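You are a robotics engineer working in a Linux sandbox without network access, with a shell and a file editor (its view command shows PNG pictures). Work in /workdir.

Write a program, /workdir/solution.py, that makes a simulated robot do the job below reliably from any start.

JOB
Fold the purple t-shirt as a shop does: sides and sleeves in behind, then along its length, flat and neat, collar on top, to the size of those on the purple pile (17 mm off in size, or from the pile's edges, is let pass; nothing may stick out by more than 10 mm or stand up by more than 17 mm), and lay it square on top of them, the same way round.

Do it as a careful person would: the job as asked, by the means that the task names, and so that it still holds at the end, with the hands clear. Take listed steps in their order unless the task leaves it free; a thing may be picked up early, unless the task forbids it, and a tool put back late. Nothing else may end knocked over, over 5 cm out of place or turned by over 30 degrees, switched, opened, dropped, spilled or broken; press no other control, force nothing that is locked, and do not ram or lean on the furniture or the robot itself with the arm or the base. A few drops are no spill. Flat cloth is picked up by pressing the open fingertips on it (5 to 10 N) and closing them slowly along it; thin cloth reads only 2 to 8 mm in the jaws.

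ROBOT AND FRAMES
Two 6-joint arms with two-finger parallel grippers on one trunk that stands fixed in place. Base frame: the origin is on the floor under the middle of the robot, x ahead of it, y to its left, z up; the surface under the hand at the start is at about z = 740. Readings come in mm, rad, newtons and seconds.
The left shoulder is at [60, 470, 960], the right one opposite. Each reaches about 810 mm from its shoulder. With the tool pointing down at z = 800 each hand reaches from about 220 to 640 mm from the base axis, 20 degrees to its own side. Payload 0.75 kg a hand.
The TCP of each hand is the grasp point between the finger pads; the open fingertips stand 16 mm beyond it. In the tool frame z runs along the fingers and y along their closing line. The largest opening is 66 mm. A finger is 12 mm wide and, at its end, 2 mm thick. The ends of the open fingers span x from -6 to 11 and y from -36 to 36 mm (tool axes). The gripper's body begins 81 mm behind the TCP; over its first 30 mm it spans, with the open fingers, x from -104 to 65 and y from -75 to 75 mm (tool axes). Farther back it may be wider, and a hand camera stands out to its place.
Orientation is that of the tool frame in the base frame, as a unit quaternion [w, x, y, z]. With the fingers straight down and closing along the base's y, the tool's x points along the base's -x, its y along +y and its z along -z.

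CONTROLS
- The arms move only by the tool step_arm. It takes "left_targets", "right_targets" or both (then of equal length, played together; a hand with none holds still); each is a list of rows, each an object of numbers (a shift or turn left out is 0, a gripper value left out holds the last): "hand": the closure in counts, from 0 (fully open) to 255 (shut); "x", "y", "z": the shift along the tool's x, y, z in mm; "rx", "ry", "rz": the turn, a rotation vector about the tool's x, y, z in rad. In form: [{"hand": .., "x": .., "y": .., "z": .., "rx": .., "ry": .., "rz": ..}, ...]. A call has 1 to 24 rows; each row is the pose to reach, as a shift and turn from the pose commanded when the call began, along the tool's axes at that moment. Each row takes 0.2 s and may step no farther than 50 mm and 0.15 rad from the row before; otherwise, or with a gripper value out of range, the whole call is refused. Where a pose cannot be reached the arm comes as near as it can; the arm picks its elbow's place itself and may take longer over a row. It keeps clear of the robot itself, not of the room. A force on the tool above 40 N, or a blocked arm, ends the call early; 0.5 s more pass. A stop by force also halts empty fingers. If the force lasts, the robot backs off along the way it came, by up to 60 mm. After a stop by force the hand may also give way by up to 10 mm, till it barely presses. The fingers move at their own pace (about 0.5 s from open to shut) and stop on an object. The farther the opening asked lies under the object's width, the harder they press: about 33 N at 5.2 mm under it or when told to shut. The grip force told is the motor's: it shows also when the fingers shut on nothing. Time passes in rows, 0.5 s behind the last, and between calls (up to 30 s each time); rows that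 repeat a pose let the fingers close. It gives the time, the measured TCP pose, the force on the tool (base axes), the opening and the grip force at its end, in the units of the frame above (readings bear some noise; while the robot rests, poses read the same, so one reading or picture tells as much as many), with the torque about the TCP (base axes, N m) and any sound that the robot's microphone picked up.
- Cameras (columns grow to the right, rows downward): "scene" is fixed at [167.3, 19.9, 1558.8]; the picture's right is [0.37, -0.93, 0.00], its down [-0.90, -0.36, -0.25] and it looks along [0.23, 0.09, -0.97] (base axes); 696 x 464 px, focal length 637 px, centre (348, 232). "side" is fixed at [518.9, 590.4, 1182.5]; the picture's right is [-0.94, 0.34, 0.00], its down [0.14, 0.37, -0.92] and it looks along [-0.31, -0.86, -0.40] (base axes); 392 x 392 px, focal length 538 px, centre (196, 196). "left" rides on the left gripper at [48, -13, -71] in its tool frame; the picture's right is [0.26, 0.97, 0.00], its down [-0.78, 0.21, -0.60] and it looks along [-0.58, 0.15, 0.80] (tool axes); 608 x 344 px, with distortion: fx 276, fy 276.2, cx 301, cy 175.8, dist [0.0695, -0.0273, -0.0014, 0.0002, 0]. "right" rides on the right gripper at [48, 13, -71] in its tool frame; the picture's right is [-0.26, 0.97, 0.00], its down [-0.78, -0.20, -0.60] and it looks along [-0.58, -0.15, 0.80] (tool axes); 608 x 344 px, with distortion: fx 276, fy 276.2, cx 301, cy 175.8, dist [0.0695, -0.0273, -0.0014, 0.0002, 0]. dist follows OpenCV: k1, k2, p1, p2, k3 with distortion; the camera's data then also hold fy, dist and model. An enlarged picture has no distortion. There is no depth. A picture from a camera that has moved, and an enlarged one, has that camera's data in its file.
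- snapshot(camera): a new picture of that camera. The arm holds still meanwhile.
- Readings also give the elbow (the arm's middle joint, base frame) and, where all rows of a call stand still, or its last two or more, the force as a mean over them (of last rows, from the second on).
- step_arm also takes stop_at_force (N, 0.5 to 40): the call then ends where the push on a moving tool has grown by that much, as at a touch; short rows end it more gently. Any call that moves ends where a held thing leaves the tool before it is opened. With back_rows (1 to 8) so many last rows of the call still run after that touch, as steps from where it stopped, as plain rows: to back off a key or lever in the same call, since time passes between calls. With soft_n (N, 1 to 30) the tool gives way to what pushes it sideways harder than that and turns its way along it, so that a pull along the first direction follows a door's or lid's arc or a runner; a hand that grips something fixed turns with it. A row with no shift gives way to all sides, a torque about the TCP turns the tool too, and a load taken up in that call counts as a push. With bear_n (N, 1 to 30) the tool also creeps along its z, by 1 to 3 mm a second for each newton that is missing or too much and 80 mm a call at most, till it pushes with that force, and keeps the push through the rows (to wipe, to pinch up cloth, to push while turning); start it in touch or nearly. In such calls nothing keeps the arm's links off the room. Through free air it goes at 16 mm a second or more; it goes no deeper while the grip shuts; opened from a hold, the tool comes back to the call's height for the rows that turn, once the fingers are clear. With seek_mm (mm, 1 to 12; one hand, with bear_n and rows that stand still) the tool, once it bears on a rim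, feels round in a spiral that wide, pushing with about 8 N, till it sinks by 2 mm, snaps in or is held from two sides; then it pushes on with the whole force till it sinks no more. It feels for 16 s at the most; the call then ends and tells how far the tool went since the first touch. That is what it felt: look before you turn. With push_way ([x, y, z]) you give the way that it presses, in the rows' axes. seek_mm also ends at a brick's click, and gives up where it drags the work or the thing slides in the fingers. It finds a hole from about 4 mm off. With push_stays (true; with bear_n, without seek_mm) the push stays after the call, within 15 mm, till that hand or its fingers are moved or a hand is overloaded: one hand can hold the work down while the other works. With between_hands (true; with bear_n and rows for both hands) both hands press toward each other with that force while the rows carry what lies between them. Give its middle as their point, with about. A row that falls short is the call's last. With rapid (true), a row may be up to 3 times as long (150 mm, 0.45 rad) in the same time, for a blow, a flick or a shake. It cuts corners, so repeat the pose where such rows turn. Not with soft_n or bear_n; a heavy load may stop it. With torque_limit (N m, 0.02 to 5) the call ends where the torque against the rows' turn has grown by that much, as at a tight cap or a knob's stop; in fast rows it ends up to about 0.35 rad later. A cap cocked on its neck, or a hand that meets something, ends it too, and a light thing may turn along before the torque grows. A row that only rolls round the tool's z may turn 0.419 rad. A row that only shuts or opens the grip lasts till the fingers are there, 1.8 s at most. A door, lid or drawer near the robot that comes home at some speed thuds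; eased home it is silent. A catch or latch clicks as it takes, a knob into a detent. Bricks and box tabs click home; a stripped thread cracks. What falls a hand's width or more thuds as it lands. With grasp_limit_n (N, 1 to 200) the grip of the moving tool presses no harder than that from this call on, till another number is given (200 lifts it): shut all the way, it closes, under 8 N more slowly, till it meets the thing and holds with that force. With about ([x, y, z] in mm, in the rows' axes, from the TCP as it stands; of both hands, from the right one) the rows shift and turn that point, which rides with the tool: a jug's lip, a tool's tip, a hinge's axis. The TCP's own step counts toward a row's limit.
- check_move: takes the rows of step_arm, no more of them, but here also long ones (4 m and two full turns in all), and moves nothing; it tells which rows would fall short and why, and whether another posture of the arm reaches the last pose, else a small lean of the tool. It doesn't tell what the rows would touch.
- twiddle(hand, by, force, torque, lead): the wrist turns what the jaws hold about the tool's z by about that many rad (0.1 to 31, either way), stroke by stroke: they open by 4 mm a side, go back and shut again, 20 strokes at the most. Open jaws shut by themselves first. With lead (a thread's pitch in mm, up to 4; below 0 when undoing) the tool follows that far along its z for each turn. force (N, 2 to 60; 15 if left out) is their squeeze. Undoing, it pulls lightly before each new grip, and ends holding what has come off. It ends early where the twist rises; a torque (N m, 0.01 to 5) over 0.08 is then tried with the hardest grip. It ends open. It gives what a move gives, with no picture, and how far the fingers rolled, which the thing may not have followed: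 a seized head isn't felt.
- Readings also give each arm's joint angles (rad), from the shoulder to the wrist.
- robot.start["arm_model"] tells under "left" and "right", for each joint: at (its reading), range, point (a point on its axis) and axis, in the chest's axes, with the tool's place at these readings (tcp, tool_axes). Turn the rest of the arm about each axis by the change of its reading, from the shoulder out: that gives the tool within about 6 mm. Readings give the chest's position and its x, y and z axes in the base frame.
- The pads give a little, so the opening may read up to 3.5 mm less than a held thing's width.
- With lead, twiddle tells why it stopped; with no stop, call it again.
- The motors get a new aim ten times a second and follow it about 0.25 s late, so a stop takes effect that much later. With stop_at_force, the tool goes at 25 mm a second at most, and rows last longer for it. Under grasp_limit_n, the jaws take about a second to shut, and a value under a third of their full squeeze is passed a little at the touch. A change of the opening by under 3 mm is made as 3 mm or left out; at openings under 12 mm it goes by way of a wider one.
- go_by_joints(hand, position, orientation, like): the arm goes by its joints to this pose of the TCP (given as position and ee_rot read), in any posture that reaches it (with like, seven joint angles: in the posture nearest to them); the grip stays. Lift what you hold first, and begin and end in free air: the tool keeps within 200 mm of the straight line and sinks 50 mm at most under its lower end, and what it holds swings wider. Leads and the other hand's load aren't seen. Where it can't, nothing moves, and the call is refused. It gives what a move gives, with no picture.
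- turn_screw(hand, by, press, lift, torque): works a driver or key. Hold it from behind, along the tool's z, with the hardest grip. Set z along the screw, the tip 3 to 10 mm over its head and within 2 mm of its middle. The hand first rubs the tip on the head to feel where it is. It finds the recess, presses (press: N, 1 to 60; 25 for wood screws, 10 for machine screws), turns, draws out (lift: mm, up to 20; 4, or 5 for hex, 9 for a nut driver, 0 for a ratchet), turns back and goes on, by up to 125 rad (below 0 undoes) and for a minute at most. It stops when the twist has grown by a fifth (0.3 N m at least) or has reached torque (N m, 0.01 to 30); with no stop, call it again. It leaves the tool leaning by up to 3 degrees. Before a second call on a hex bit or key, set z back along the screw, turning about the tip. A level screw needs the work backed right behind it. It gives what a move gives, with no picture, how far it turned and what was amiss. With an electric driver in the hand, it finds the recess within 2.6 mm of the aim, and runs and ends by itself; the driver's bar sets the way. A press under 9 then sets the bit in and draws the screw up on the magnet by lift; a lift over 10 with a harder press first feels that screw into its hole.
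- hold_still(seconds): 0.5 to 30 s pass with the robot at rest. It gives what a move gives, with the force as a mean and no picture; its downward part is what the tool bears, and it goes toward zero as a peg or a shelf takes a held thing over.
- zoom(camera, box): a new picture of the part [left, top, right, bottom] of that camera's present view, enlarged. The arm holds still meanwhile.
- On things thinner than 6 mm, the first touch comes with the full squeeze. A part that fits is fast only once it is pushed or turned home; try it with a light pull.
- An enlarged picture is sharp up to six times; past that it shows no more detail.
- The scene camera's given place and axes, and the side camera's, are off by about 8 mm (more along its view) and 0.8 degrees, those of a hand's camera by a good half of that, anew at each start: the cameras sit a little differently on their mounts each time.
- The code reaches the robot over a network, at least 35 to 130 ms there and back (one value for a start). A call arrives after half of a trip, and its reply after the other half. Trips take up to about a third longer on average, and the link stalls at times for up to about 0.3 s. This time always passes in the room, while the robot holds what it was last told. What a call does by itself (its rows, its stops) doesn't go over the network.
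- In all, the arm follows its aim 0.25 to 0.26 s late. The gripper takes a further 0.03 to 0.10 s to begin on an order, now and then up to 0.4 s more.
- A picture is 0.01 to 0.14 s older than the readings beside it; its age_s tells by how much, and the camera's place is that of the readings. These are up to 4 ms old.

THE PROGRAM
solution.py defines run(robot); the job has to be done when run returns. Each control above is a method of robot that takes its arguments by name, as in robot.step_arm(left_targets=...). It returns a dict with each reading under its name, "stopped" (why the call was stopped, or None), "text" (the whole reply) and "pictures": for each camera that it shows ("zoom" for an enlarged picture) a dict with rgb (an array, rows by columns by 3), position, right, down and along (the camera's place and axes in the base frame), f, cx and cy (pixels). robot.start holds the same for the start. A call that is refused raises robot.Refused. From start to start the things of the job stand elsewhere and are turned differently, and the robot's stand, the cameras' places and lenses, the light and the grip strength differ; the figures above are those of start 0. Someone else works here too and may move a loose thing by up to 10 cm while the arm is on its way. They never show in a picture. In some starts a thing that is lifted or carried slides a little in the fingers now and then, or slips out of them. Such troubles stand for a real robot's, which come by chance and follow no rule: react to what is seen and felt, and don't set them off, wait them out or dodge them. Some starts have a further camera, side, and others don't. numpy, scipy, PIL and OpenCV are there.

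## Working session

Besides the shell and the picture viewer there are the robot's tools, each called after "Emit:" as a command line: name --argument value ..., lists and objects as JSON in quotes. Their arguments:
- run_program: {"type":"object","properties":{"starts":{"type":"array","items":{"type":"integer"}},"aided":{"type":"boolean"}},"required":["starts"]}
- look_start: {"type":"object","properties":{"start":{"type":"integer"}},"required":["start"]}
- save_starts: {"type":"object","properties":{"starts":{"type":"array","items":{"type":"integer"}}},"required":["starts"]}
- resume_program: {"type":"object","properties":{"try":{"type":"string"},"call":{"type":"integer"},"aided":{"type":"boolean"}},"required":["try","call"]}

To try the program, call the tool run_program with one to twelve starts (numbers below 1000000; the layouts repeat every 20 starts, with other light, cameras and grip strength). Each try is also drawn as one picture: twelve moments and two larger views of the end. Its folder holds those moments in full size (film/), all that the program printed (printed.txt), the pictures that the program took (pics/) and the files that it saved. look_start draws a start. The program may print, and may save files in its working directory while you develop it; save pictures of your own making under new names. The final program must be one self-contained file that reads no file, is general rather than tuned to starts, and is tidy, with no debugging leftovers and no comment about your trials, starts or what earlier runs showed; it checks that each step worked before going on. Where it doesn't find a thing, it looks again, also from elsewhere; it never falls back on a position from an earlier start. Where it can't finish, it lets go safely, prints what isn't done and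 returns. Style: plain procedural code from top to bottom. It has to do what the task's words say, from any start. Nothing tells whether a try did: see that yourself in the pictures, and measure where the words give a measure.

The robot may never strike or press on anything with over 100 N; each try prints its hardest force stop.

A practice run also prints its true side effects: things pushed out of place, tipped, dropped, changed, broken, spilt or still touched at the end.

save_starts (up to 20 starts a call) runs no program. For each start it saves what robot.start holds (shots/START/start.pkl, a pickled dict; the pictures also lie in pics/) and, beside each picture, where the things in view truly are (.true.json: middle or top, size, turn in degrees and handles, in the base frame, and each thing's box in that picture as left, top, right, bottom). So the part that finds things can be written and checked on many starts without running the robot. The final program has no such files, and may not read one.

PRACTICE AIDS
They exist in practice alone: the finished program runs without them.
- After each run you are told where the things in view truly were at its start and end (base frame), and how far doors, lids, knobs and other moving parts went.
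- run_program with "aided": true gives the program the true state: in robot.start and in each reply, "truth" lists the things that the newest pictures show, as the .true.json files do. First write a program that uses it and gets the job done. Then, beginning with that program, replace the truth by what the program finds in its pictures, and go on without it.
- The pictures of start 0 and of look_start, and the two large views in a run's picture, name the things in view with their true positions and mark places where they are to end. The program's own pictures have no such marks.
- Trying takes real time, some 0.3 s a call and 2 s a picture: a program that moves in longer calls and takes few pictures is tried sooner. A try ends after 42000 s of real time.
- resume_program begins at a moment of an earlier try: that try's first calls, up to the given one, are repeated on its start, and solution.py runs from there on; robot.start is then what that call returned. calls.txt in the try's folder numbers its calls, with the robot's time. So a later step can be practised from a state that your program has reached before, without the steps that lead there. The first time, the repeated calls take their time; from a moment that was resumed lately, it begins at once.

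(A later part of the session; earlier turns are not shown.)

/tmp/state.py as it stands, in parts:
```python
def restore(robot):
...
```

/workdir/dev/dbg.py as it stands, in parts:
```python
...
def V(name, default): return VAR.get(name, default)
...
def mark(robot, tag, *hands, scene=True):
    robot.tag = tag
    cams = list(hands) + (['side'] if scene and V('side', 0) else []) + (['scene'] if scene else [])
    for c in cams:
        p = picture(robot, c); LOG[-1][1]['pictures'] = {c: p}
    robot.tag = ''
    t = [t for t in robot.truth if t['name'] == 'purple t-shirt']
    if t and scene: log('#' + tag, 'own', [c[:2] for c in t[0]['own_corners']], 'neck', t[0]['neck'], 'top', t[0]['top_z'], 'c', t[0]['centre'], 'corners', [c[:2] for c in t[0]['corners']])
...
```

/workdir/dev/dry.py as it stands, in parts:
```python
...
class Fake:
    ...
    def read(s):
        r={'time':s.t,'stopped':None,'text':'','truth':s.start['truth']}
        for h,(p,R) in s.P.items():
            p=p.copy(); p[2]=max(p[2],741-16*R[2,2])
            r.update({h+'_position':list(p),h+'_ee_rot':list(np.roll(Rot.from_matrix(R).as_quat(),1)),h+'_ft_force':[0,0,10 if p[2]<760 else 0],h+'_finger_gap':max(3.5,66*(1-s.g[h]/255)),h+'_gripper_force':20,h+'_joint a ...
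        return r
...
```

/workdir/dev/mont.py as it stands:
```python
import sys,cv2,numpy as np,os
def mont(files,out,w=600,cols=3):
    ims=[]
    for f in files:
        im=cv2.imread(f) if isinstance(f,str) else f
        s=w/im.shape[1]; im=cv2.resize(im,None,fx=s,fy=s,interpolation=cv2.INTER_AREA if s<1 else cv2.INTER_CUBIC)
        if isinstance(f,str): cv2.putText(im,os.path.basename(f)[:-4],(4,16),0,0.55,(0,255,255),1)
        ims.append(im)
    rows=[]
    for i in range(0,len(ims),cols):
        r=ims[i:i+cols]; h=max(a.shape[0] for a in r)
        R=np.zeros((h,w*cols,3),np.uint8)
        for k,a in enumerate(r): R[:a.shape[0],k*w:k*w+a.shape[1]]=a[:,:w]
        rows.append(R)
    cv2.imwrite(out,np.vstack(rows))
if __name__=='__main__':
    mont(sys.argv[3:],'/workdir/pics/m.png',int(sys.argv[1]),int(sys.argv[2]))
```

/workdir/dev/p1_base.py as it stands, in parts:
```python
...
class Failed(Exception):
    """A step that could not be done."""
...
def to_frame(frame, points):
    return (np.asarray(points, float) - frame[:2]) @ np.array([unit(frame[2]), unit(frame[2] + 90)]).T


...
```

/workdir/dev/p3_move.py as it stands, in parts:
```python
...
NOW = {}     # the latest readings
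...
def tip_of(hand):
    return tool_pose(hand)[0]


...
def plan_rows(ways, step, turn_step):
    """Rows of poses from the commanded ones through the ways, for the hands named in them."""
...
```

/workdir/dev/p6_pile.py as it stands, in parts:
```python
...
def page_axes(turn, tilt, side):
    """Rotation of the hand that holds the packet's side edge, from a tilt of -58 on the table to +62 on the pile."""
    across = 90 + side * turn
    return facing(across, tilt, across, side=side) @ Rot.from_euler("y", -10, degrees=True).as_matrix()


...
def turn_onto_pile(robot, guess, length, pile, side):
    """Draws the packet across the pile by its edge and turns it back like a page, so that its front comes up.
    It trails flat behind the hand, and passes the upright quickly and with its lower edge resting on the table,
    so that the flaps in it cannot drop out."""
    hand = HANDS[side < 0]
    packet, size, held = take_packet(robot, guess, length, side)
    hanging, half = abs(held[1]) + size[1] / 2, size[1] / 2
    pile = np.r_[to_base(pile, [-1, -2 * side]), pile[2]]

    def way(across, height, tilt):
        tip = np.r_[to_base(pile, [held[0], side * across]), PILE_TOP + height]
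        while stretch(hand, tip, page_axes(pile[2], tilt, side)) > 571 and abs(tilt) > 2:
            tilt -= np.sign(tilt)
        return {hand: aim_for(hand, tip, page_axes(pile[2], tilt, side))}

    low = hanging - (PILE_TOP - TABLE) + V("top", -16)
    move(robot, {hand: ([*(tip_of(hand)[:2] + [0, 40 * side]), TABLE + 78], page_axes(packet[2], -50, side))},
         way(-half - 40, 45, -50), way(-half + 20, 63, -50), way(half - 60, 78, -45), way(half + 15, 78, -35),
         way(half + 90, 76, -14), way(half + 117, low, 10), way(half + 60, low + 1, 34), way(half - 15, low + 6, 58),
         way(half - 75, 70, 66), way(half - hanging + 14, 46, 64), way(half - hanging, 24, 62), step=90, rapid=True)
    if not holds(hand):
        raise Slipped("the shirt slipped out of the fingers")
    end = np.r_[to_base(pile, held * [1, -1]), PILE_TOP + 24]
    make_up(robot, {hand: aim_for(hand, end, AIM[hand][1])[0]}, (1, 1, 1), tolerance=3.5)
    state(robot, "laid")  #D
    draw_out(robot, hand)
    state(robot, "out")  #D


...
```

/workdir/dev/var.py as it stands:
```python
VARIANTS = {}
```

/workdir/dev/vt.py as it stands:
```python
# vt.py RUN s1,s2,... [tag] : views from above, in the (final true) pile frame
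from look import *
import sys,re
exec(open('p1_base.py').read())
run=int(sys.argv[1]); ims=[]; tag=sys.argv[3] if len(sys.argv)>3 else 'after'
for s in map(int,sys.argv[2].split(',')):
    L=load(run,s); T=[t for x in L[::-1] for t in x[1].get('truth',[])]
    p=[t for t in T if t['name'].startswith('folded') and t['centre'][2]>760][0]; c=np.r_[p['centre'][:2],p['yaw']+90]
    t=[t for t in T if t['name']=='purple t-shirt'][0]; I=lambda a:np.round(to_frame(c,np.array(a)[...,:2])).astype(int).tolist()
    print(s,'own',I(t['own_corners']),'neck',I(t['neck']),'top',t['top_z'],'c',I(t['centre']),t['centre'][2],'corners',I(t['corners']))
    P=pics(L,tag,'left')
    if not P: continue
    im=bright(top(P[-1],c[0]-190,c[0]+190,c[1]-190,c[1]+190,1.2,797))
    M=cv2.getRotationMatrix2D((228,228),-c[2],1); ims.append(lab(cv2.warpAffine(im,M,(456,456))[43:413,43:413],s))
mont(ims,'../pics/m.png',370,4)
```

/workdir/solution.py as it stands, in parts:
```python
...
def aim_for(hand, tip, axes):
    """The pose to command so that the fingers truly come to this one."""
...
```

```bash
cd /workdir/dev; sed -n '/^def turn_onto_pile/,/^def pat_down/p' ../runs/034_start6/solution.py; echo ------; sed -n '/^def turn_onto_pile/,/^def pat_down/p' ../runs/036_start11/solution.py; grep -n "VARIANTS = " -A3 ../runs/036_start11/solution.py ../runs/034_start6/solution.py; grep -n "turn_step =" ../runs/034_start6/solution.py ../runs/036_start11/solution.py; cat tv.sh; cat r3.py; cat mkr.sh
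```

```text
def turn_onto_pile(robot, guess, length, pile, side):
    """Draws the packet across the pile by its edge and turns it back like a page, so that its front comes up.
    It trails flat behind the hand and passes the upright quickly, so that the flaps in it do not drop;
    it comes back slowly, so that it does not pull the pile along."""
    hand = HANDS[side < 0]
    packet, size, held = take_packet(robot, guess, length, side)
    hanging, half = abs(held[1]) + size[1] / 2, size[1] / 2
    pile = np.r_[to_base(pile, [-1, -2 * side]), pile[2]]

    def way(across, height, tilt, rows=1):
        tip = np.r_[to_base(pile, [held[0], side * across]), PILE_TOP + height]
        while stretch(hand, tip, page_axes(pile[2], tilt, side)) > 571 and abs(tilt) > 2:
            tilt -= np.sign(tilt)
        return {hand: aim_for(hand, tip, page_axes(pile[2], tilt, side)), "rows": rows}

    low, over, top = 78, half + V("over", 105), hanging - (PILE_TOP - TABLE) + V("top", 3)
    slow, slower = V("slow", 1), V("slower", 2)
    tilts = V("tilts", (8, 32, 62, 66, 64))
    move(robot, {hand: ([*(tip_of(hand)[:2] + [0, 40 * side]), TABLE + low], page_axes(packet[2], -50, side))},
         way(-half - 40, low - 33, -50), way(-half + 20, low - 15, -50, slow), way(half - 60, low, -45, slow),
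         way(half + 15, low, -35, slow), way(over - 25, low, -16), way(over, top, tilts[0]), way(over - 55, top, tilts[1]),
         way(half - 15, top, tilts[2], slower), way(half - 75, low - 8, tilts[3], 2), way(half - hanging + 14, 48, tilts[4], 2),
         way(half - hanging, 24, 62), step=85, rapid=True)
    if not holds(hand):
        raise Slipped("the shirt slipped out of the fingers")
    end = np.r_[to_base(pile, held * [1, -1]), PILE_TOP + 24]
    make_up(robot, {hand: aim_for(hand, end, AIM[hand][1])[0]}, (1, 1, 1), tolerance=3.5)
    state(robot, "laid")  #D
    draw_out(robot, hand)
    state(robot, "out")  #D
    return size


def pat_down(robot, pile, size, side):
------
def turn_onto_pile(robot, guess, length, pile, side):
    """Draws the packet across the pile by its edge and turns it back like a page, so that its front comes up.
    It trails flat behind the hand and passes the upright quickly, so that the flaps in it do not drop;
    it comes back slowly, so that it does not pull the pile along."""
    hand = HANDS[side < 0]
    packet, size, held = take_packet(robot, guess, length, side)
    hanging, half = abs(held[1]) + size[1] / 2, size[1] / 2
    pile = np.r_[to_base(pile, [-1, -2 * side]), pile[2]]

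    def way(across, height, tilt, rows=1):
        tip = np.r_[to_base(pile, [held[0], side * across]), PILE_TOP + height]
        while stretch(hand, tip, page_axes(pile[2], tilt, side)) > 571 and abs(tilt) > 2:
            tilt -= np.sign(tilt)
        return {hand: aim_for(hand, tip, page_axes(pile[2], tilt, side)), "rows": rows}

    top = hanging - 17
    haul = [way(-half - 40, 45, -50), way(-half + 20, 63, -50), way(half - 60, 78, -45)]
    turn = [way(half + across, height, tilt) for across, height, tilt in V("turn", lambda top: (
        (15, 78, -22), (65, 92, 2), (88, top, 26), (20, top - 2, 50), (-50, top - 22, 66), (-100, top - 54, 66)))(top)]
    move(robot, {hand: ([*(tip_of(hand)[:2] + [0, 40 * side]), TABLE + 78], page_axes(packet[2], -50, side))},
         *haul, *turn, way(half - hanging + 14, 46, 64), way(half - hanging, 24, 62), step=90, rapid=True)
    if not holds(hand):
        raise Slipped("the shirt slipped out of the fingers")
    end = np.r_[to_base(pile, held * [1, -1]), PILE_TOP + 24]
    make_up(robot, {hand: aim_for(hand, end, AIM[hand][1])[0]}, (1, 1, 1), tolerance=3.5)
    state(robot, "laid")  #D
    draw_out(robot, hand)
    state(robot, "out")  #D
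    return size


def pat_down(robot, pile, size, side):
../runs/036_start11/solution.py:1193:VARIANTS = {'r': dict(turn=lambda top: (lambda b: ((15,78,-35),(90,74,-14),(118,b-22,10),(60,b-20,34),(-15,b-12,58),(-75,70,66)))(top - 24), )}
../runs/036_start11/solution.py-1194-
../runs/036_start11/solution.py-1195-import pickle, sys, traceback
../runs/036_start11/solution.py-1196-DRY = False
--
../runs/034_start6/solution.py:1211:VARIANTS = {s: dict(pats=(0, 65), tips=((-62, -55), (-62, 55), (0, 58), (60, 52))) for s in (2, 905, 17, 928, 19)}
../runs/034_start6/solution.py-1212-
../runs/034_start6/solution.py-1213-import pickle, sys, traceback
../runs/034_start6/solution.py-1214-DRY = False
../runs/034_start6/solution.py:323:    turn_step = 0.42 if options.get("rapid") else 0.13
../runs/036_start11/solution.py:323:    turn_step = 0.44 if options.get("rapid") else 0.13
#!/bin/bash
# tv.sh 'tuple expression in b (= hanging-41)' [more variant args]
echo "VARIANTS = {'r': dict(turn=lambda top: (lambda b: $1)(top - 24), $2)}" > /workdir/dev/var.py
cd /workdir/dev; ./mkr.sh ${R:-34} ${S:-11} ${C:-116} r3.py

def run(robot):
    global take_packet, state
    pile, packet, size, held = restore(robot)
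    take_packet = lambda *a: (packet, size, held)
    plain = state
    def state(robot, tag):
        plain(robot, tag)
        if tag in ("laid", "out"): mark(robot, tag, "left", scene=False)
    turn_onto_pile(robot, packet, size[0], pile, 1)
    inspect(robot, pile, "after")
    t = [t for t in robot.truth if t['name'] == 'purple t-shirt'][0]
    p = [x for x in robot.truth if x['name'].startswith('folded') and x['centre'][2] > 760][0]; f = np.r_[p['centre'][:2], p['yaw'] + 90]
    I = lambda a: np.round(to_frame(f, np.array(a)[..., :2])).astype(int).tolist()
    print('own', I(t['own_corners']), 'neck', I(t['neck']), 'c', I(t['centre']), 'corners', I(t['corners']), 'top', t['top_z'], 'pile', f)
    print([l for l in open('out.txt') if l.startswith(('#laid', '#out')) or 'turn_onto_pile |' in l])
#!/bin/bash
# mkr.sh RUN START CALL runfile
cd /workdir/dev
python3 st.py $1 $2 $3 > /tmp/state.py
cat p[1-6]_*.py /tmp/state.py insp.py $4 keys.py var.py dbg.py > ../solution.py; python3 -m py_compile ../solution.py; date
```

```bash
cd /workdir/dev; cat ../runs/039_start206/calls.txt | sed -n '118,140p' | cut -c1-200; cat vr.py; cat look.py
```

```text
118 148.4 s step_arm
119 150.8 s step_arm
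120 151.6 s step_arm
121 154.2 s step_arm
122 154.3 s snapshot
123 154.4 s snapshot
124 157.0 s step_arm
125 159.8 s step_arm
126 162.2 s step_arm
127 163.4 s step_arm
128 164.8 s step_arm
129 167.2 s step_arm
130 168.4 s step_arm
131 170.2 s step_arm
132 173.1 s step_arm
133 174.2 s step_arm
134 175.6 s step_arm
135 178.0 s step_arm
136 179.2 s step_arm
137 180.6 s step_arm
138 183.0 s step_arm
139 184.2 s step_arm
140 185.8 s step_arm
# vr.py RUN START tag@cam,... : raw pictures
from look import *
import sys
L=load(int(sys.argv[1]),int(sys.argv[2])); ims=[]
for t in sys.argv[3].split(','):
    tag,cam=(t.split('@')+['left'])[:2]
    for p in pics(L,tag,cam)[:1]:
        im=bright(bgr(p))
        if cam=='side': im=cv2.resize(im[60:282],(608,344))
        if cam=='scene': im=cv2.resize(im[:394],(608,344))
        ims.append(lab(im,t))
mont(ims,'../pics/m.png',520,3)
from vis0 import *
from mont import mont
import sys,glob,os
def top(pic,x0=170,x1=690,y0=-280,y1=320,s=0.75,z=745,C=None,R=None):
    xs=np.arange(x1,x0,-1/s); ys=np.arange(y1,y0,-1/s)
    Y,X=np.meshgrid(ys,xs); P=np.c_[X.ravel(),Y.ravel(),np.full(X.size,z)]
    C=np.array(pic.get('place',pic['position'])) if C is None else C; R=axes(pic) if R is None else R
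    c=(P-C)@R; n=c[:,:2]/np.maximum(c[:,2:],1); r2=(n*n).sum(1,keepdims=True); d=D(pic)
    n=n*(1+d[0]*np.minimum(r2,2)+d[1]*np.minimum(r2,2)**2)
    uv=(n*pic['f']+[pic['cx'],pic['cy']]).reshape(*X.shape,2).astype(np.float32)
    return np.ascontiguousarray(cv2.remap(pic['rgb'],uv[...,0],uv[...,1],cv2.INTER_CUBIC)[:,:,::-1])
def load(run,s): return pickle.load(open(glob.glob(f'/workdir/runs/{run:03d}_*{s}/log.pkl' if isinstance(s,str) else f'/workdir/runs/{run:03d}_start{s}/log.pkl')[0],'rb'))
def pics(L,tag,cam): return [r['pictures'][cam] for t,r,c in L if t==tag and cam in r.get('pictures',{})]
def lab(im,t):
    im=np.ascontiguousarray(im); cv2.putText(im,str(t),(4,18),0,0.6,(0,255,255),2); return im
def bgr(p): return np.ascontiguousarray(p['rgb'][:,:,::-1])
def bright(im): return np.clip(im*(215/np.percentile(im.max(2),90)),0,255).astype(np.uint8)
def fix(p):
    p=dict(p)
    if 'axes' not in p: p.update(axes=axes0(p),place=np.array(p['position'],float))
    return p
```

```bash
cd /workdir/dev; ls ../runs/036_start11/film ../runs/038_start11/film; cat st.py; sed -n '108,118p' ../runs/039_start206/calls.txt
```

```text
../runs/036_start11/film:
00_134s.png
01_134s.png
02_134s.png
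03_142s.png
04_142s.png
05_142s.png
06_142s.png
07_142s.png
08_142s.png
09_149s.png
10_149s.png
11_149s.png

../runs/038_start11/film:
00_134s.png
01_134s.png
02_134s.png
03_142s.png
04_142s.png
05_142s.png
06_142s.png
07_142s.png
08_142s.png
09_149s.png
10_149s.png
11_149s.png
# state literal for a resume: st.py RUN START CALL
from look import *
import sys,re
run,s,call=sys.argv[1],sys.argv[2],int(sys.argv[3])
L=load(int(run),int(s)); p=[r['pictures']['scene'] for t,r,c in L if 'scene' in r.get('pictures',{}) and 'place' in r['pictures']['scene']][-1]
txt=open(f'../runs/{int(run):03d}_start{s}/out.txt').read()
print('def restore(robot):')
print(f"    VAR['start'] = {s}; VAR['side'] = {int(s)%20 in (0,1,6,7,16)}; VAR.update(VARIANTS.get('r', {{}}))")
print(f"    SCENE.update(place=np.array({p['place'].tolist()}), axes=np.array({p['axes'].tolist()}))")
for h in ('left','right'):
    print(f"    MOUNT['{h}'] = np.array({re.search('mount '+h+r' (\[.*?\])',txt)[1]})")
    a=L[call][2][h]; print(f"    AIM['{h}'] = [np.array({a[0].tolist()}), np.array({a[1].tolist()}), {a[2]}]")
print("    NOW.update(robot.start)")
print("    MODEL.update(%r)"%pickle.load(open(f'/workdir/shots/{int(s)%20}/start.pkl','rb'))['arm_model'])
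g=lambda k:[[float(x) for x in re.findall(r'-?\d+\.?\d*|nan',l)] for l in txt.split('\n') if l.startswith(k)]
print(f"    OFFSETS['left'] = np.radians({g('fit')[-1][:10]})")
print(f"    return np.array({g('pile')[-1][:3]}), np.array({g('packet')[-1][:3]}), np.array({g('packet')[-1][3:5]}), np.array({g('held')[-1][:2]})")
108 131.4 s step_arm
109 132.8 s step_arm
110 136.9 s step_arm
111 137.7 s step_arm
112 137.8 s snapshot
113 139.6 s step_arm
114 142.4 s step_arm
115 142.5 s snapshot
116 146.4 s step_arm
117 147.2 s step_arm
118 148.4 s step_arm
```

```bash
cd /workdir/dev; python3 vt.py 39 206,203,217,202,211,204 before
```

```text
206 own [[97, -113], [64, -166], [38, -52], [-14, -140]] neck [78, -122] top 807.0 c [-18, -89] 784.0 corners [[-69, 25], [-141, -126], [31, -204], [120, -66]]
203 own [[74, -107], [39, -155], [34, -67], [-6, -162]] neck [83, -117] top 809.0 c [-27, -104] 781.0 corners [[-91, 2], [-139, -158], [56, -206], [97, -38]]
217 own [[98, -85], [70, -123], [46, -44], [-15, -125]] neck [89, -97] top 808.0 c [-15, -77] 786.0 corners [[-80, 34], [-136, -128], [48, -188], [105, -18]]
202 own [[82, 20], [61, -37], [29, 36], [37, -56]] neck [99, -4] top 809.0 c [-9, -20] 792.0 corners [[85, 91], [-119, 61], [-98, -118], [106, -95]]
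211 own [[95, 62], [72, -33], [33, 35], [26, -36]] neck [102, 4] top 816.0 c [-7, 3] 794.0 corners [[97, 98], [-78, 103], [-109, -70], [90, -94]]
204 own [[77, 64], [96, -29], [43, 24], [26, -53]] neck [97, 9] top 814.0 c [-2, -3] 794.0 corners [[94, 93], [-97, 80], [-92, -90], [81, -105]]
```

View /workdir/pics/m.png

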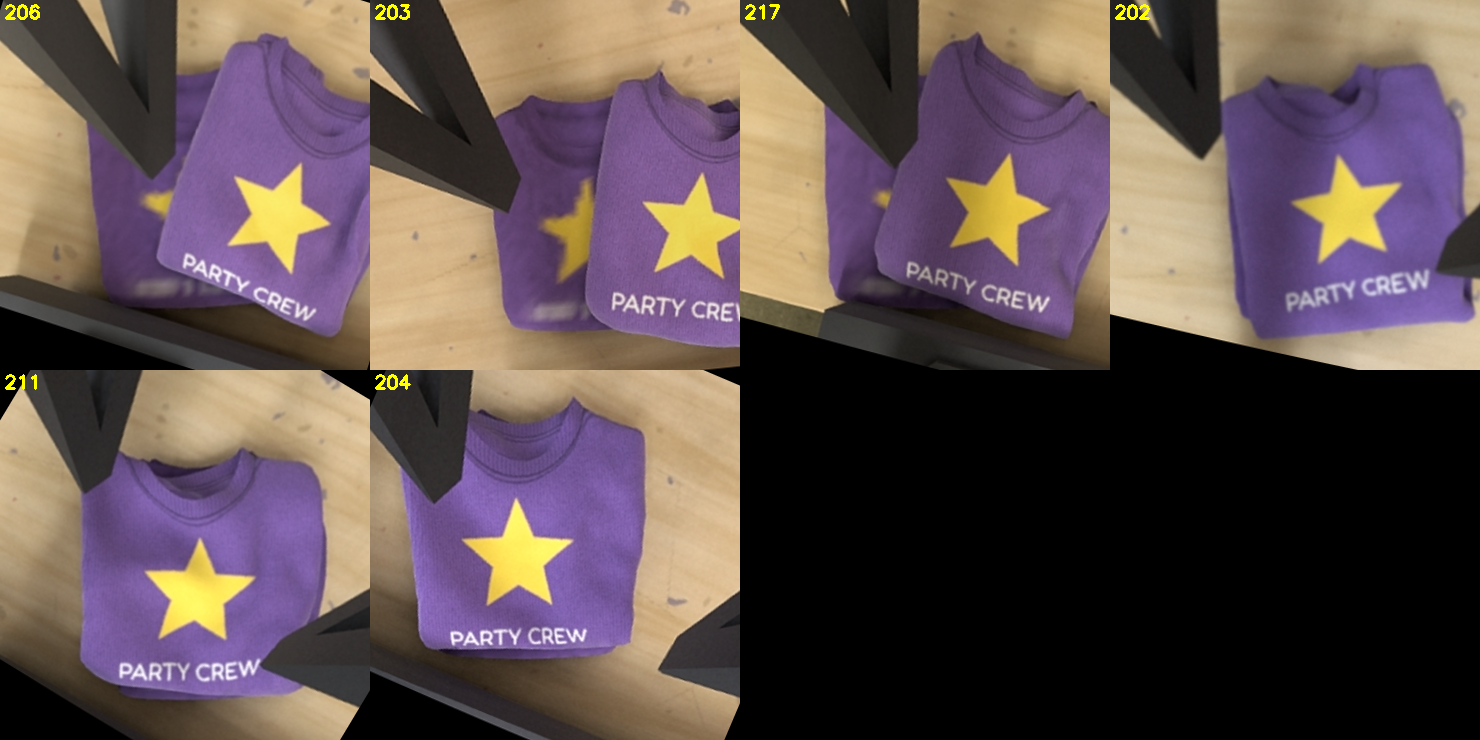

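```bash
cd /workdir/dev
cat > r5.py <<'E'

def run(robot):
    global take_packet, move
    pile, packet, size, held = restore(robot)
    take_packet = lambda *a: (packet, size, held)
    plain = move
    def show(tag):
        p = [x for x in robot.truth if x['name'].startswith('folded') and x['centre'][2] > 760][0]; f = np.r_[321, 401, -4]
        t = [t for t in robot.truth if t['name'] == 'purple t-shirt'][0]
        I = lambda a: np.round(to_frame(f, np.array(a)[..., :2])).astype(int).tolist()
        print(tag, 'pile', I(p['centre']), p['centre'][2], p['yaw'] + 90, 'tip', I(tip_of('left')), round(tip_of('left')[2]), 'c', I(t['centre']), t['centre'][2], 'own0', I(t['own_corners'][0]), t['own_corners'][0][2], 'top', t['top_z'])
    def move(robot, *ways, **k):
        if not k.get('rapid'): return plain(robot, *ways, **k)
        cuts = [0, *V('cuts', ()), len(ways)]
        for a, b in zip(cuts, cuts[1:]):
            plain(robot, *ways[a:b], **k); mark(robot, f'cut{b}'); show(b)
            if b == V('last', 99): raise Failed('enough')
    turn_onto_pile(robot, packet, size[0], pile, 1)
    show('end')
E
echo "VARIANTS = {'r': dict(cuts=(7, 9, 10))}" > var.py; ./mkr.sh 39 206 115 r5.py
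```

```text
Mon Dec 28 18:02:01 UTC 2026
```

Emit:
resume_program --try "039_start206" --call 115 --aided true

```text
start 206: the program ran to its end; ended at 153 s after 15 calls; force stops 0; side effects: none; picture: runs/040_start206/film.png
truly, at the start (base frame, mm): purple t-shirt middle [431.0, 20.0, 742.0], its own corners (two of the hem, then the upper outer ends) [[200.0, -147.0, 742.0], [200.0, 186.0, 742.0], [546.0, 272.0, 743.0], [546.0, -232.0, 743.0]], the middle of its top edge [634.0, 20.0, 742.0], 100% lying open; folded purple t-shirt middle [321.0, 401.0, 771.0], turned -94.0 degrees; folded purple t-shirt middle [331.0, 388.0, 750.0], turned -97.0 degrees
truly, at the end (base frame, mm): purple t-shirt middle [314.0, 393.0, 796.0], its own corners (two of the hem, then the upper outer ends) [[437.0, 439.0, 787.0], [378.0, 356.0, 783.0], [355.0, 443.0, 791.0], [334.0, 341.0, 807.0]], the middle of its top edge [408.0, 393.0, 788.0], 26% lying open; folded purple t-shirt middle [320.0, 406.0, 771.0], turned -93.0 degrees; folded purple t-shirt middle [331.0, 388.0, 750.0], turned -97.0 degrees; confetti tube middle [570.0, -474.0, 845.0], turned -95.0 degrees; bubble tub middle [568.0, -467.0, 1172.0], turned -89.0 degrees; confetti tube middle [575.0, -557.0, 845.0], turned -88.0 degrees
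7 pile [-1, 5] 771.0 -3.0 tip [14, 204] 858 c [-5, 204] 813.0 own0 [105, 230] 777.0 top 912.0
9 pile [-1, 5] 771.0 -3.0 tip [12, 66] 864 c [-8, 85] 818.0 own0 [107, 96] 772.0 top 895.0
10 pile [-1, 5] 771.0 -3.0 tip [12, 11] 855 c [-7, 47] 820.0 own0 [107, 86] 781.0 top 878.0
12 pile [-1, 5] 771.0 -3.0 tip [15, -53] 812 c [-7, -6] 802.0 own0 [113, 47] 787.0 top 845.0
end pile [-1, 5] 771.0 -3.0 tip [-5, -137] 864 c [-6, -8] 796.0 own0 [113, 46] 787.0 top 826.0
```

```bash
cd /workdir/dev; echo "VARIANTS = {'r': dict(cuts=(12,), last=12)}" > var.py; sed -i 's/cuts = \[0, \*V(.cuts., ()), len(ways)\]/cuts = [0, *V("cuts", (len(ways),))]/' r5.py; ./mkr.sh 39 206 115 r5.py
```

```text
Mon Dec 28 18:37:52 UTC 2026
```

Emit:
resume_program --try "039_start206" --call 115 --aided true

```text
start 206: the program ran to its end; ended at 147 s after 3 calls; force stops 0; side effects: wk tee is still touched; picture: runs/041_start206/film.png
truly, at the start (base frame, mm): purple t-shirt middle [431.0, 20.0, 742.0], its own corners (two of the hem, then the upper outer ends) [[200.0, -147.0, 742.0], [200.0, 186.0, 742.0], [546.0, 272.0, 743.0], [546.0, -232.0, 743.0]], the middle of its top edge [634.0, 20.0, 742.0], 100% lying open; folded purple t-shirt middle [321.0, 401.0, 771.0], turned -94.0 degrees; folded purple t-shirt middle [331.0, 388.0, 750.0], turned -97.0 degrees
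truly, at the end (base frame, mm): purple t-shirt middle [315.0, 396.0, 801.0], its own corners (two of the hem, then the upper outer ends) [[438.0, 440.0, 788.0], [389.0, 358.0, 783.0], [357.0, 443.0, 791.0], [334.0, 347.0, 816.0]], the middle of its top edge [409.0, 394.0, 788.0], 25% lying open; folded purple t-shirt middle [318.0, 412.0, 771.0], turned -92.0 degrees; folded purple t-shirt middle [331.0, 388.0, 750.0], turned -97.0 degrees; confetti tube middle [570.0, -474.0, 845.0], turned -95.0 degrees; bubble tub middle [568.0, -467.0, 1172.0], turned -89.0 degrees; confetti tube middle [575.0, -557.0, 845.0], turned -88.0 degrees
12 pile [-4, 11] 771.0 -2.0 tip [15, -51] 811 c [-6, -5] 801.0 own0 [114, 47] 788.0 top 847.0
FAILED enough
```

```bash
cd /workdir/dev; echo "VARIANTS = {'r': dict(cuts=(4,5,6), last=6)}" > var.py; sed -i "s/mark(robot, f'cut{b}')/mark(robot, f'cut{b}', 'left')/" r5.py; ./mkr.sh 39 206 115 r5.py
```

```text
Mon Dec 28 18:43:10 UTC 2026
```

Emit:
resume_program --try "039_start206" --call 115 --aided true

```text
start 206: the program ran to its end; ended at 147 s after 12 calls; force stops 0; side effects: wk tee is still touched; picture: runs/042_start206/film.png
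truly, at the start (base frame, mm): purple t-shirt middle [431.0, 20.0, 742.0], its own corners (two of the hem, then the upper outer ends) [[200.0, -147.0, 742.0], [200.0, 186.0, 742.0], [546.0, 272.0, 743.0], [546.0, -232.0, 743.0]], the middle of its top edge [634.0, 20.0, 742.0], 100% lying open; folded purple t-shirt middle [321.0, 401.0, 771.0], turned -94.0 degrees; folded purple t-shirt middle [331.0, 388.0, 750.0], turned -97.0 degrees
truly, at the end (base frame, mm): purple t-shirt middle [321.0, 546.0, 818.0], its own corners (two of the hem, then the upper outer ends) [[426.0, 544.0, 782.0], [413.0, 579.0, 824.0], [353.0, 504.0, 790.0], [342.0, 572.0, 858.0]], the middle of its top edge [414.0, 557.0, 795.0], 20% lying open; folded purple t-shirt middle [319.0, 410.0, 771.0], turned -92.0 degrees; folded purple t-shirt middle [331.0, 388.0, 750.0], turned -97.0 degrees; confetti tube middle [570.0, -474.0, 845.0], turned -95.0 degrees; bubble tub middle [568.0, -467.0, 1172.0], turned -89.0 degrees; confetti tube middle [575.0, -557.0, 845.0], turned -88.0 degrees
4 pile [-3, 9] 771.0 -2.0 tip [9, 23] 854 c [-5, -1] 821.0 own0 [98, 2] 787.0 top 895.0
5 pile [-3, 9] 771.0 -2.0 tip [6, 93] 852 c [-9, 67] 820.0 own0 [96, 70] 787.0 top 897.0
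6 pile [-3, 9] 771.0 -2.0 tip [5, 169] 849 c [-10, 145] 818.0 own0 [95, 151] 781.0 top 901.0
FAILED enough
```

```bash
cd /workdir/dev; python3 vr.py 42 206 cut4@side,cut5@side,cut6@side,cut4@scene,cut5@scene,cut6@scene,cut4,cut5,cut6
```

```text
(no output)
```

View /workdir/pics/m.png

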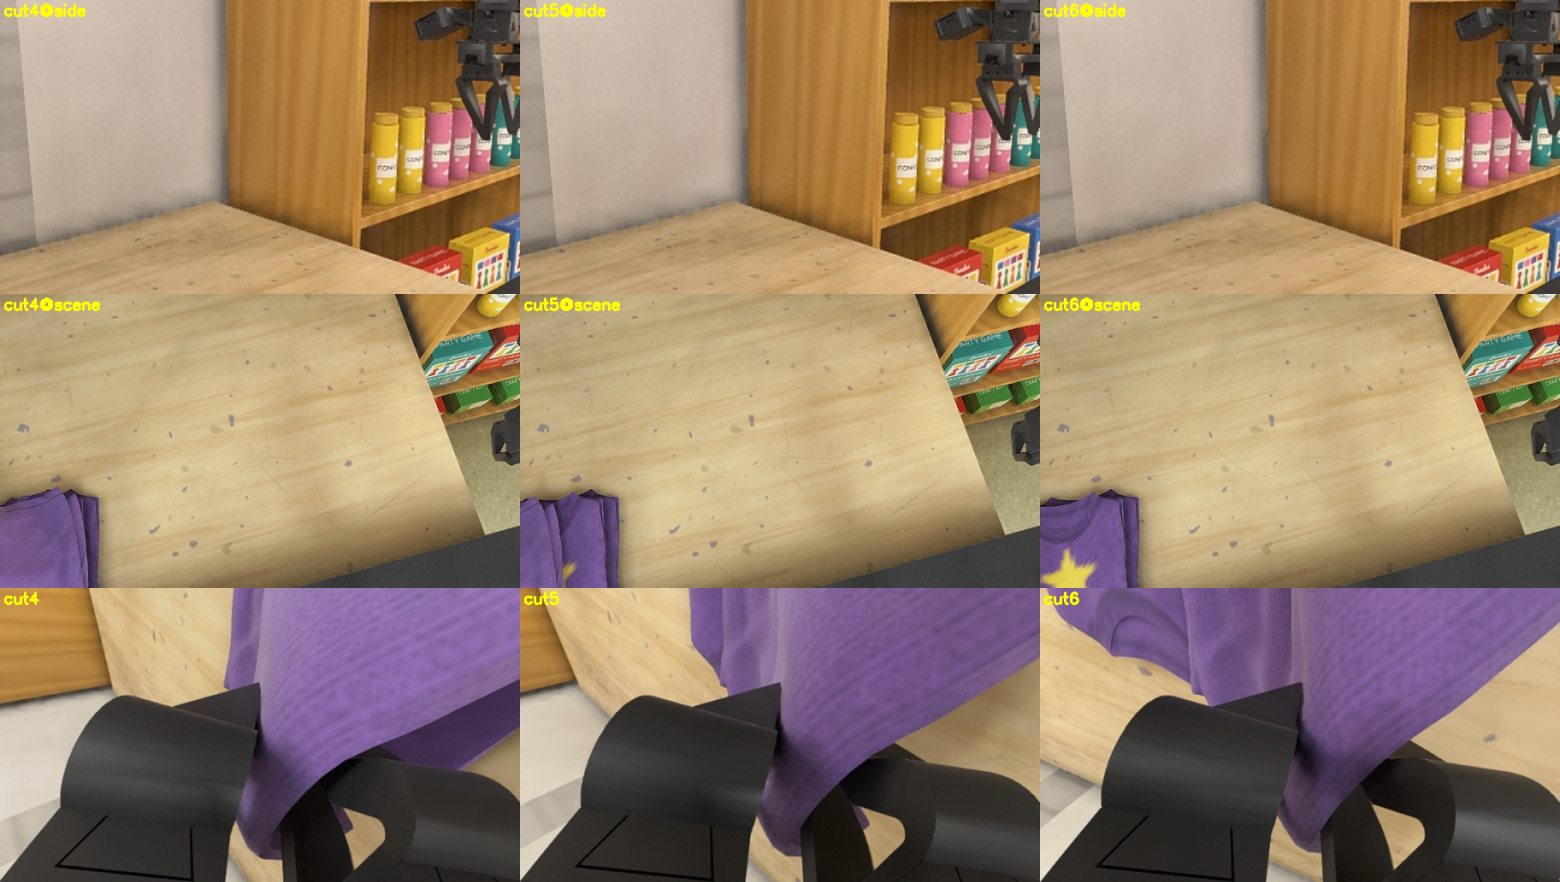

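```bash
cd /workdir/dev; python3 - <<'E'
s=open('p6_pile.py').read()
s=s.replace('''    def way(across, height, tilt):
''','''    def way(across, height, tilt, rows=1):
''').replace('''        return {hand: aim_for(hand, tip, page_axes(pile[2], tilt, side))}
''','''        return {hand: aim_for(hand, tip, page_axes(pile[2], tilt, side)), "rows": rows}
''').replace('''way(-half - 40, 45, -50), way(-half + 20, 63, -50), way(half - 60, 78, -45), way(half + 15, 78, -35),''','''way(-half - 40, *V("h1", (45, -50))), way(-half + 20, *V("h2", (63, -50))), way(half - 60, *V("h3", (78, -45))), way(half + 15, *V("h4", (78, -35))),''')
open('p6_pile.py','w').write(s)
E
echo "VARIANTS = {'r': dict(h2=(63,-50,3), h3=(78,-45,5), cuts=(12,), last=12)}" > var.py; sed -i "s/mark(robot, f'cut{b}', 'left'); //" r5.py; ./mkr.sh 39 206 115 r5.py; grep -n "way(-half" ../runs/031_start903/solution.py ../runs/028_start*/solution.py | head -3; grep -n "slow" ../runs/031_start903/solution.py
```

```text
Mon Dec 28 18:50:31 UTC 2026
../runs/031_start903/solution.py:1086:         way(-half - 40, low - 33, -50), way(-half + 20, low - 15, -50, slow), way(half - 60, low, -45, slow),
../runs/028_start0/solution.py:1000:            way(-half - 40, low - 33, -50), way(-half + 20, low - 15, -50), way(half - 60, low, -45), way(half + 15, low, -35),
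../runs/028_start10/solution.py:1000:            way(-half - 40, low - 33, -50), way(-half + 20, low - 15, -50), way(half - 60, low, -45), way(half + 15, low, -35),
1071:    it comes back slowly, so that it does not pull the pile along."""
1084:    slow, slower = V("slow", 1), V("slower", 2)
1086:         way(-half - 40, low - 33, -50), way(-half + 20, low - 15, -50, slow), way(half - 60, low, -45, slow),
1087:         way(half + 15, low, -35, slow), way(over - 25, low, -16), way(over, top, 6), way(over - 55, top, 24),
1088:         way(half - 15, top, 38, slower), way(half - 75, low - 8, 50, 2), way(half - hanging + 14, 48, 60, 2),
1190:VARIANTS = {903: dict(), 921: dict(slow=2), 918: dict(top=18, over=100), 905: dict(slow=2, top=18, over=100), 923: dict(slower=1), 928: dict(slow=2, slower=1),
1191: 2: dict(), 11: dict(slow=2), 12: dict(top=-10, over=115), 14: dict(slower=3), 19: dict(), 17: dict(slow=2)}
```

Emit:
resume_program --try "039_start206" --call 115 --aided true

```text
start 206: the program ran to its end; ended at 147 s after 1 calls; force stops 0; side effects: wk tee is still touched; picture: runs/043_start206/film.png
truly, at the start (base frame, mm): purple t-shirt middle [431.0, 20.0, 742.0], its own corners (two of the hem, then the upper outer ends) [[200.0, -147.0, 742.0], [200.0, 186.0, 742.0], [546.0, 272.0, 743.0], [546.0, -232.0, 743.0]], the middle of its top edge [634.0, 20.0, 742.0], 100% lying open; folded purple t-shirt middle [321.0, 401.0, 771.0], turned -94.0 degrees; folded purple t-shirt middle [331.0, 388.0, 750.0], turned -97.0 degrees
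truly, at the end (base frame, mm): purple t-shirt middle [317.0, 396.0, 801.0], its own corners (two of the hem, then the upper outer ends) [[430.0, 408.0, 784.0], [408.0, 349.0, 779.0], [357.0, 446.0, 792.0], [336.0, 350.0, 820.0]], the middle of its top edge [412.0, 392.0, 793.0], 25% lying open; folded purple t-shirt middle [331.0, 388.0, 750.0], turned -97.0 degrees; confetti tube middle [570.0, -474.0, 845.0], turned -95.0 degrees; bubble tub middle [568.0, -467.0, 1172.0], turned -89.0 degrees; confetti tube middle [575.0, -557.0, 845.0], turned -88.0 degrees
12 pile [-21, 59] 771.0 15.0 tip [16, -48] 815 c [-4, -5] 802.0 own0 [108, 15] 784.0 top 846.0
FAILED enough
```

```bash
cd /workdir/dev; cat > r6.py <<'E'

def run(robot):
    global take_packet, move
    pile, packet, size, held = restore(robot)
    take_packet = lambda *a: (packet, size, held)
    plain = move
    def show(tag):
        p = [x for x in robot.truth if x['name'].startswith('folded') and x['centre'][2] > 760][0]; f = np.r_[321, 401, -4]
        t = [t for t in robot.truth if t['name'] == 'purple t-shirt'][0]
        I = lambda a: np.round(to_frame(f, np.array(a)[..., :2])).astype(int).tolist()
        print(tag, 'pile', I(p['centre']), p['centre'][2], p['yaw'] + 90, 'tip', I(tip_of('left')), round(tip_of('left')[2]), 'c', I(t['centre']), t['centre'][2], 'neck', I(t['neck']), t['neck'][2], 'F', np.round(NOW['left_ft_force']))
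        return np.linalg.norm(I(p['centre']))
    def move(robot, *ways, **k):
        if not k.get('rapid'): return plain(robot, *ways, **k)
        plain(robot, *ways[:2], **k); show('w2')
        for row in plan_rows(ways[2:4], 20, 0.13):
            plain(robot, row); mark(robot, 'cut')
            if show('r') > 20: break
        raise Failed('enough')
    turn_onto_pile(robot, packet, size[0], pile, 1)
E
echo "VARIANTS = {}" > var.py; ./mkr.sh 39 206 115 r6.py
```

```text
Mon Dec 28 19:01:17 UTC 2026
```

Emit:
resume_program --try "039_start206" --call 115 --aided true

```text
start 206: the program ran to its end; ended at 153 s after 28 calls; force stops 0; side effects: wk tee is still touched; picture: runs/044_start206/film.png
truly, at the start (base frame, mm): purple t-shirt middle [431.0, 20.0, 742.0], its own corners (two of the hem, then the upper outer ends) [[200.0, -147.0, 742.0], [200.0, 186.0, 742.0], [546.0, 272.0, 743.0], [546.0, -232.0, 743.0]], the middle of its top edge [634.0, 20.0, 742.0], 100% lying open; folded purple t-shirt middle [321.0, 401.0, 771.0], turned -94.0 degrees; folded purple t-shirt middle [331.0, 388.0, 750.0], turned -97.0 degrees
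truly, at the end (base frame, mm): purple t-shirt middle [310.0, 378.0, 819.0], its own corners (two of the hem, then the upper outer ends) [[413.0, 366.0, 792.0], [401.0, 408.0, 820.0], [340.0, 330.0, 791.0], [333.0, 413.0, 860.0]], the middle of its top edge [403.0, 377.0, 802.0], 22% lying open; folded purple t-shirt middle [317.0, 421.0, 771.0], turned -90.0 degrees; folded purple t-shirt middle [331.0, 388.0, 750.0], turned -97.0 degrees; confetti tube middle [570.0, -474.0, 845.0], turned -95.0 degrees; bubble tub middle [568.0, -467.0, 1172.0], turned -89.0 degrees; confetti tube middle [575.0, -557.0, 845.0], turned -88.0 degrees
w2 pile [0, 0] 771.0 -4.0 tip [19, -139] 822 c [8, -157] 785.0 neck [100, -132] 770.0 F [ 7. -2. -9.]
r pile [0, 0] 771.0 -4.0 tip [16, -124] 826 c [3, -143] 789.0 neck [96, -119] 773.0 F [  8.  -2. -10.]
r pile [0, 0] 771.0 -4.0 tip [15, -109] 831 c [3, -126] 793.0 neck [94, -99] 778.0 F [ 8. -1. -9.]
r pile [0, 0] 771.0 -4.0 tip [14, -94] 837 c [1, -111] 798.0 neck [95, -90] 787.0 F [ 8. -1. -9.]
r pile [0, 0] 771.0 -4.0 tip [11, -78] 840 c [-2, -95] 800.0 neck [95, -85] 792.0 F [ 2. -1. -9.]
r pile [0, 0] 771.0 -4.0 tip [8, -62] 842 c [-5, -83] 804.0 neck [90, -70] 792.0 F [ -1.  -1. -10.]
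r pile [0, 0] 771.0 -4.0 tip [6, -45] 845 c [-8, -69] 808.0 neck [84, -57] 793.0 F [ -0.  -1. -10.]
r pile [0, 0] 771.0 -4.0 tip [6, -28] 846 c [-9, -56] 813.0 neck [86, -48] 798.0 F [ -0.  -2. -10.]
r pile [-1, 6] 771.0 -3.0 tip [5, -10] 848 c [-9, -41] 817.0 neck [84, -35] 800.0 F [-1. -1. -9.]
r pile [-5, 20] 771.0 0.0 tip [5, 6] 850 c [-9, -24] 819.0 neck [83, -18] 802.0 F [  0.  -1. -10.]
FAILED enough
```

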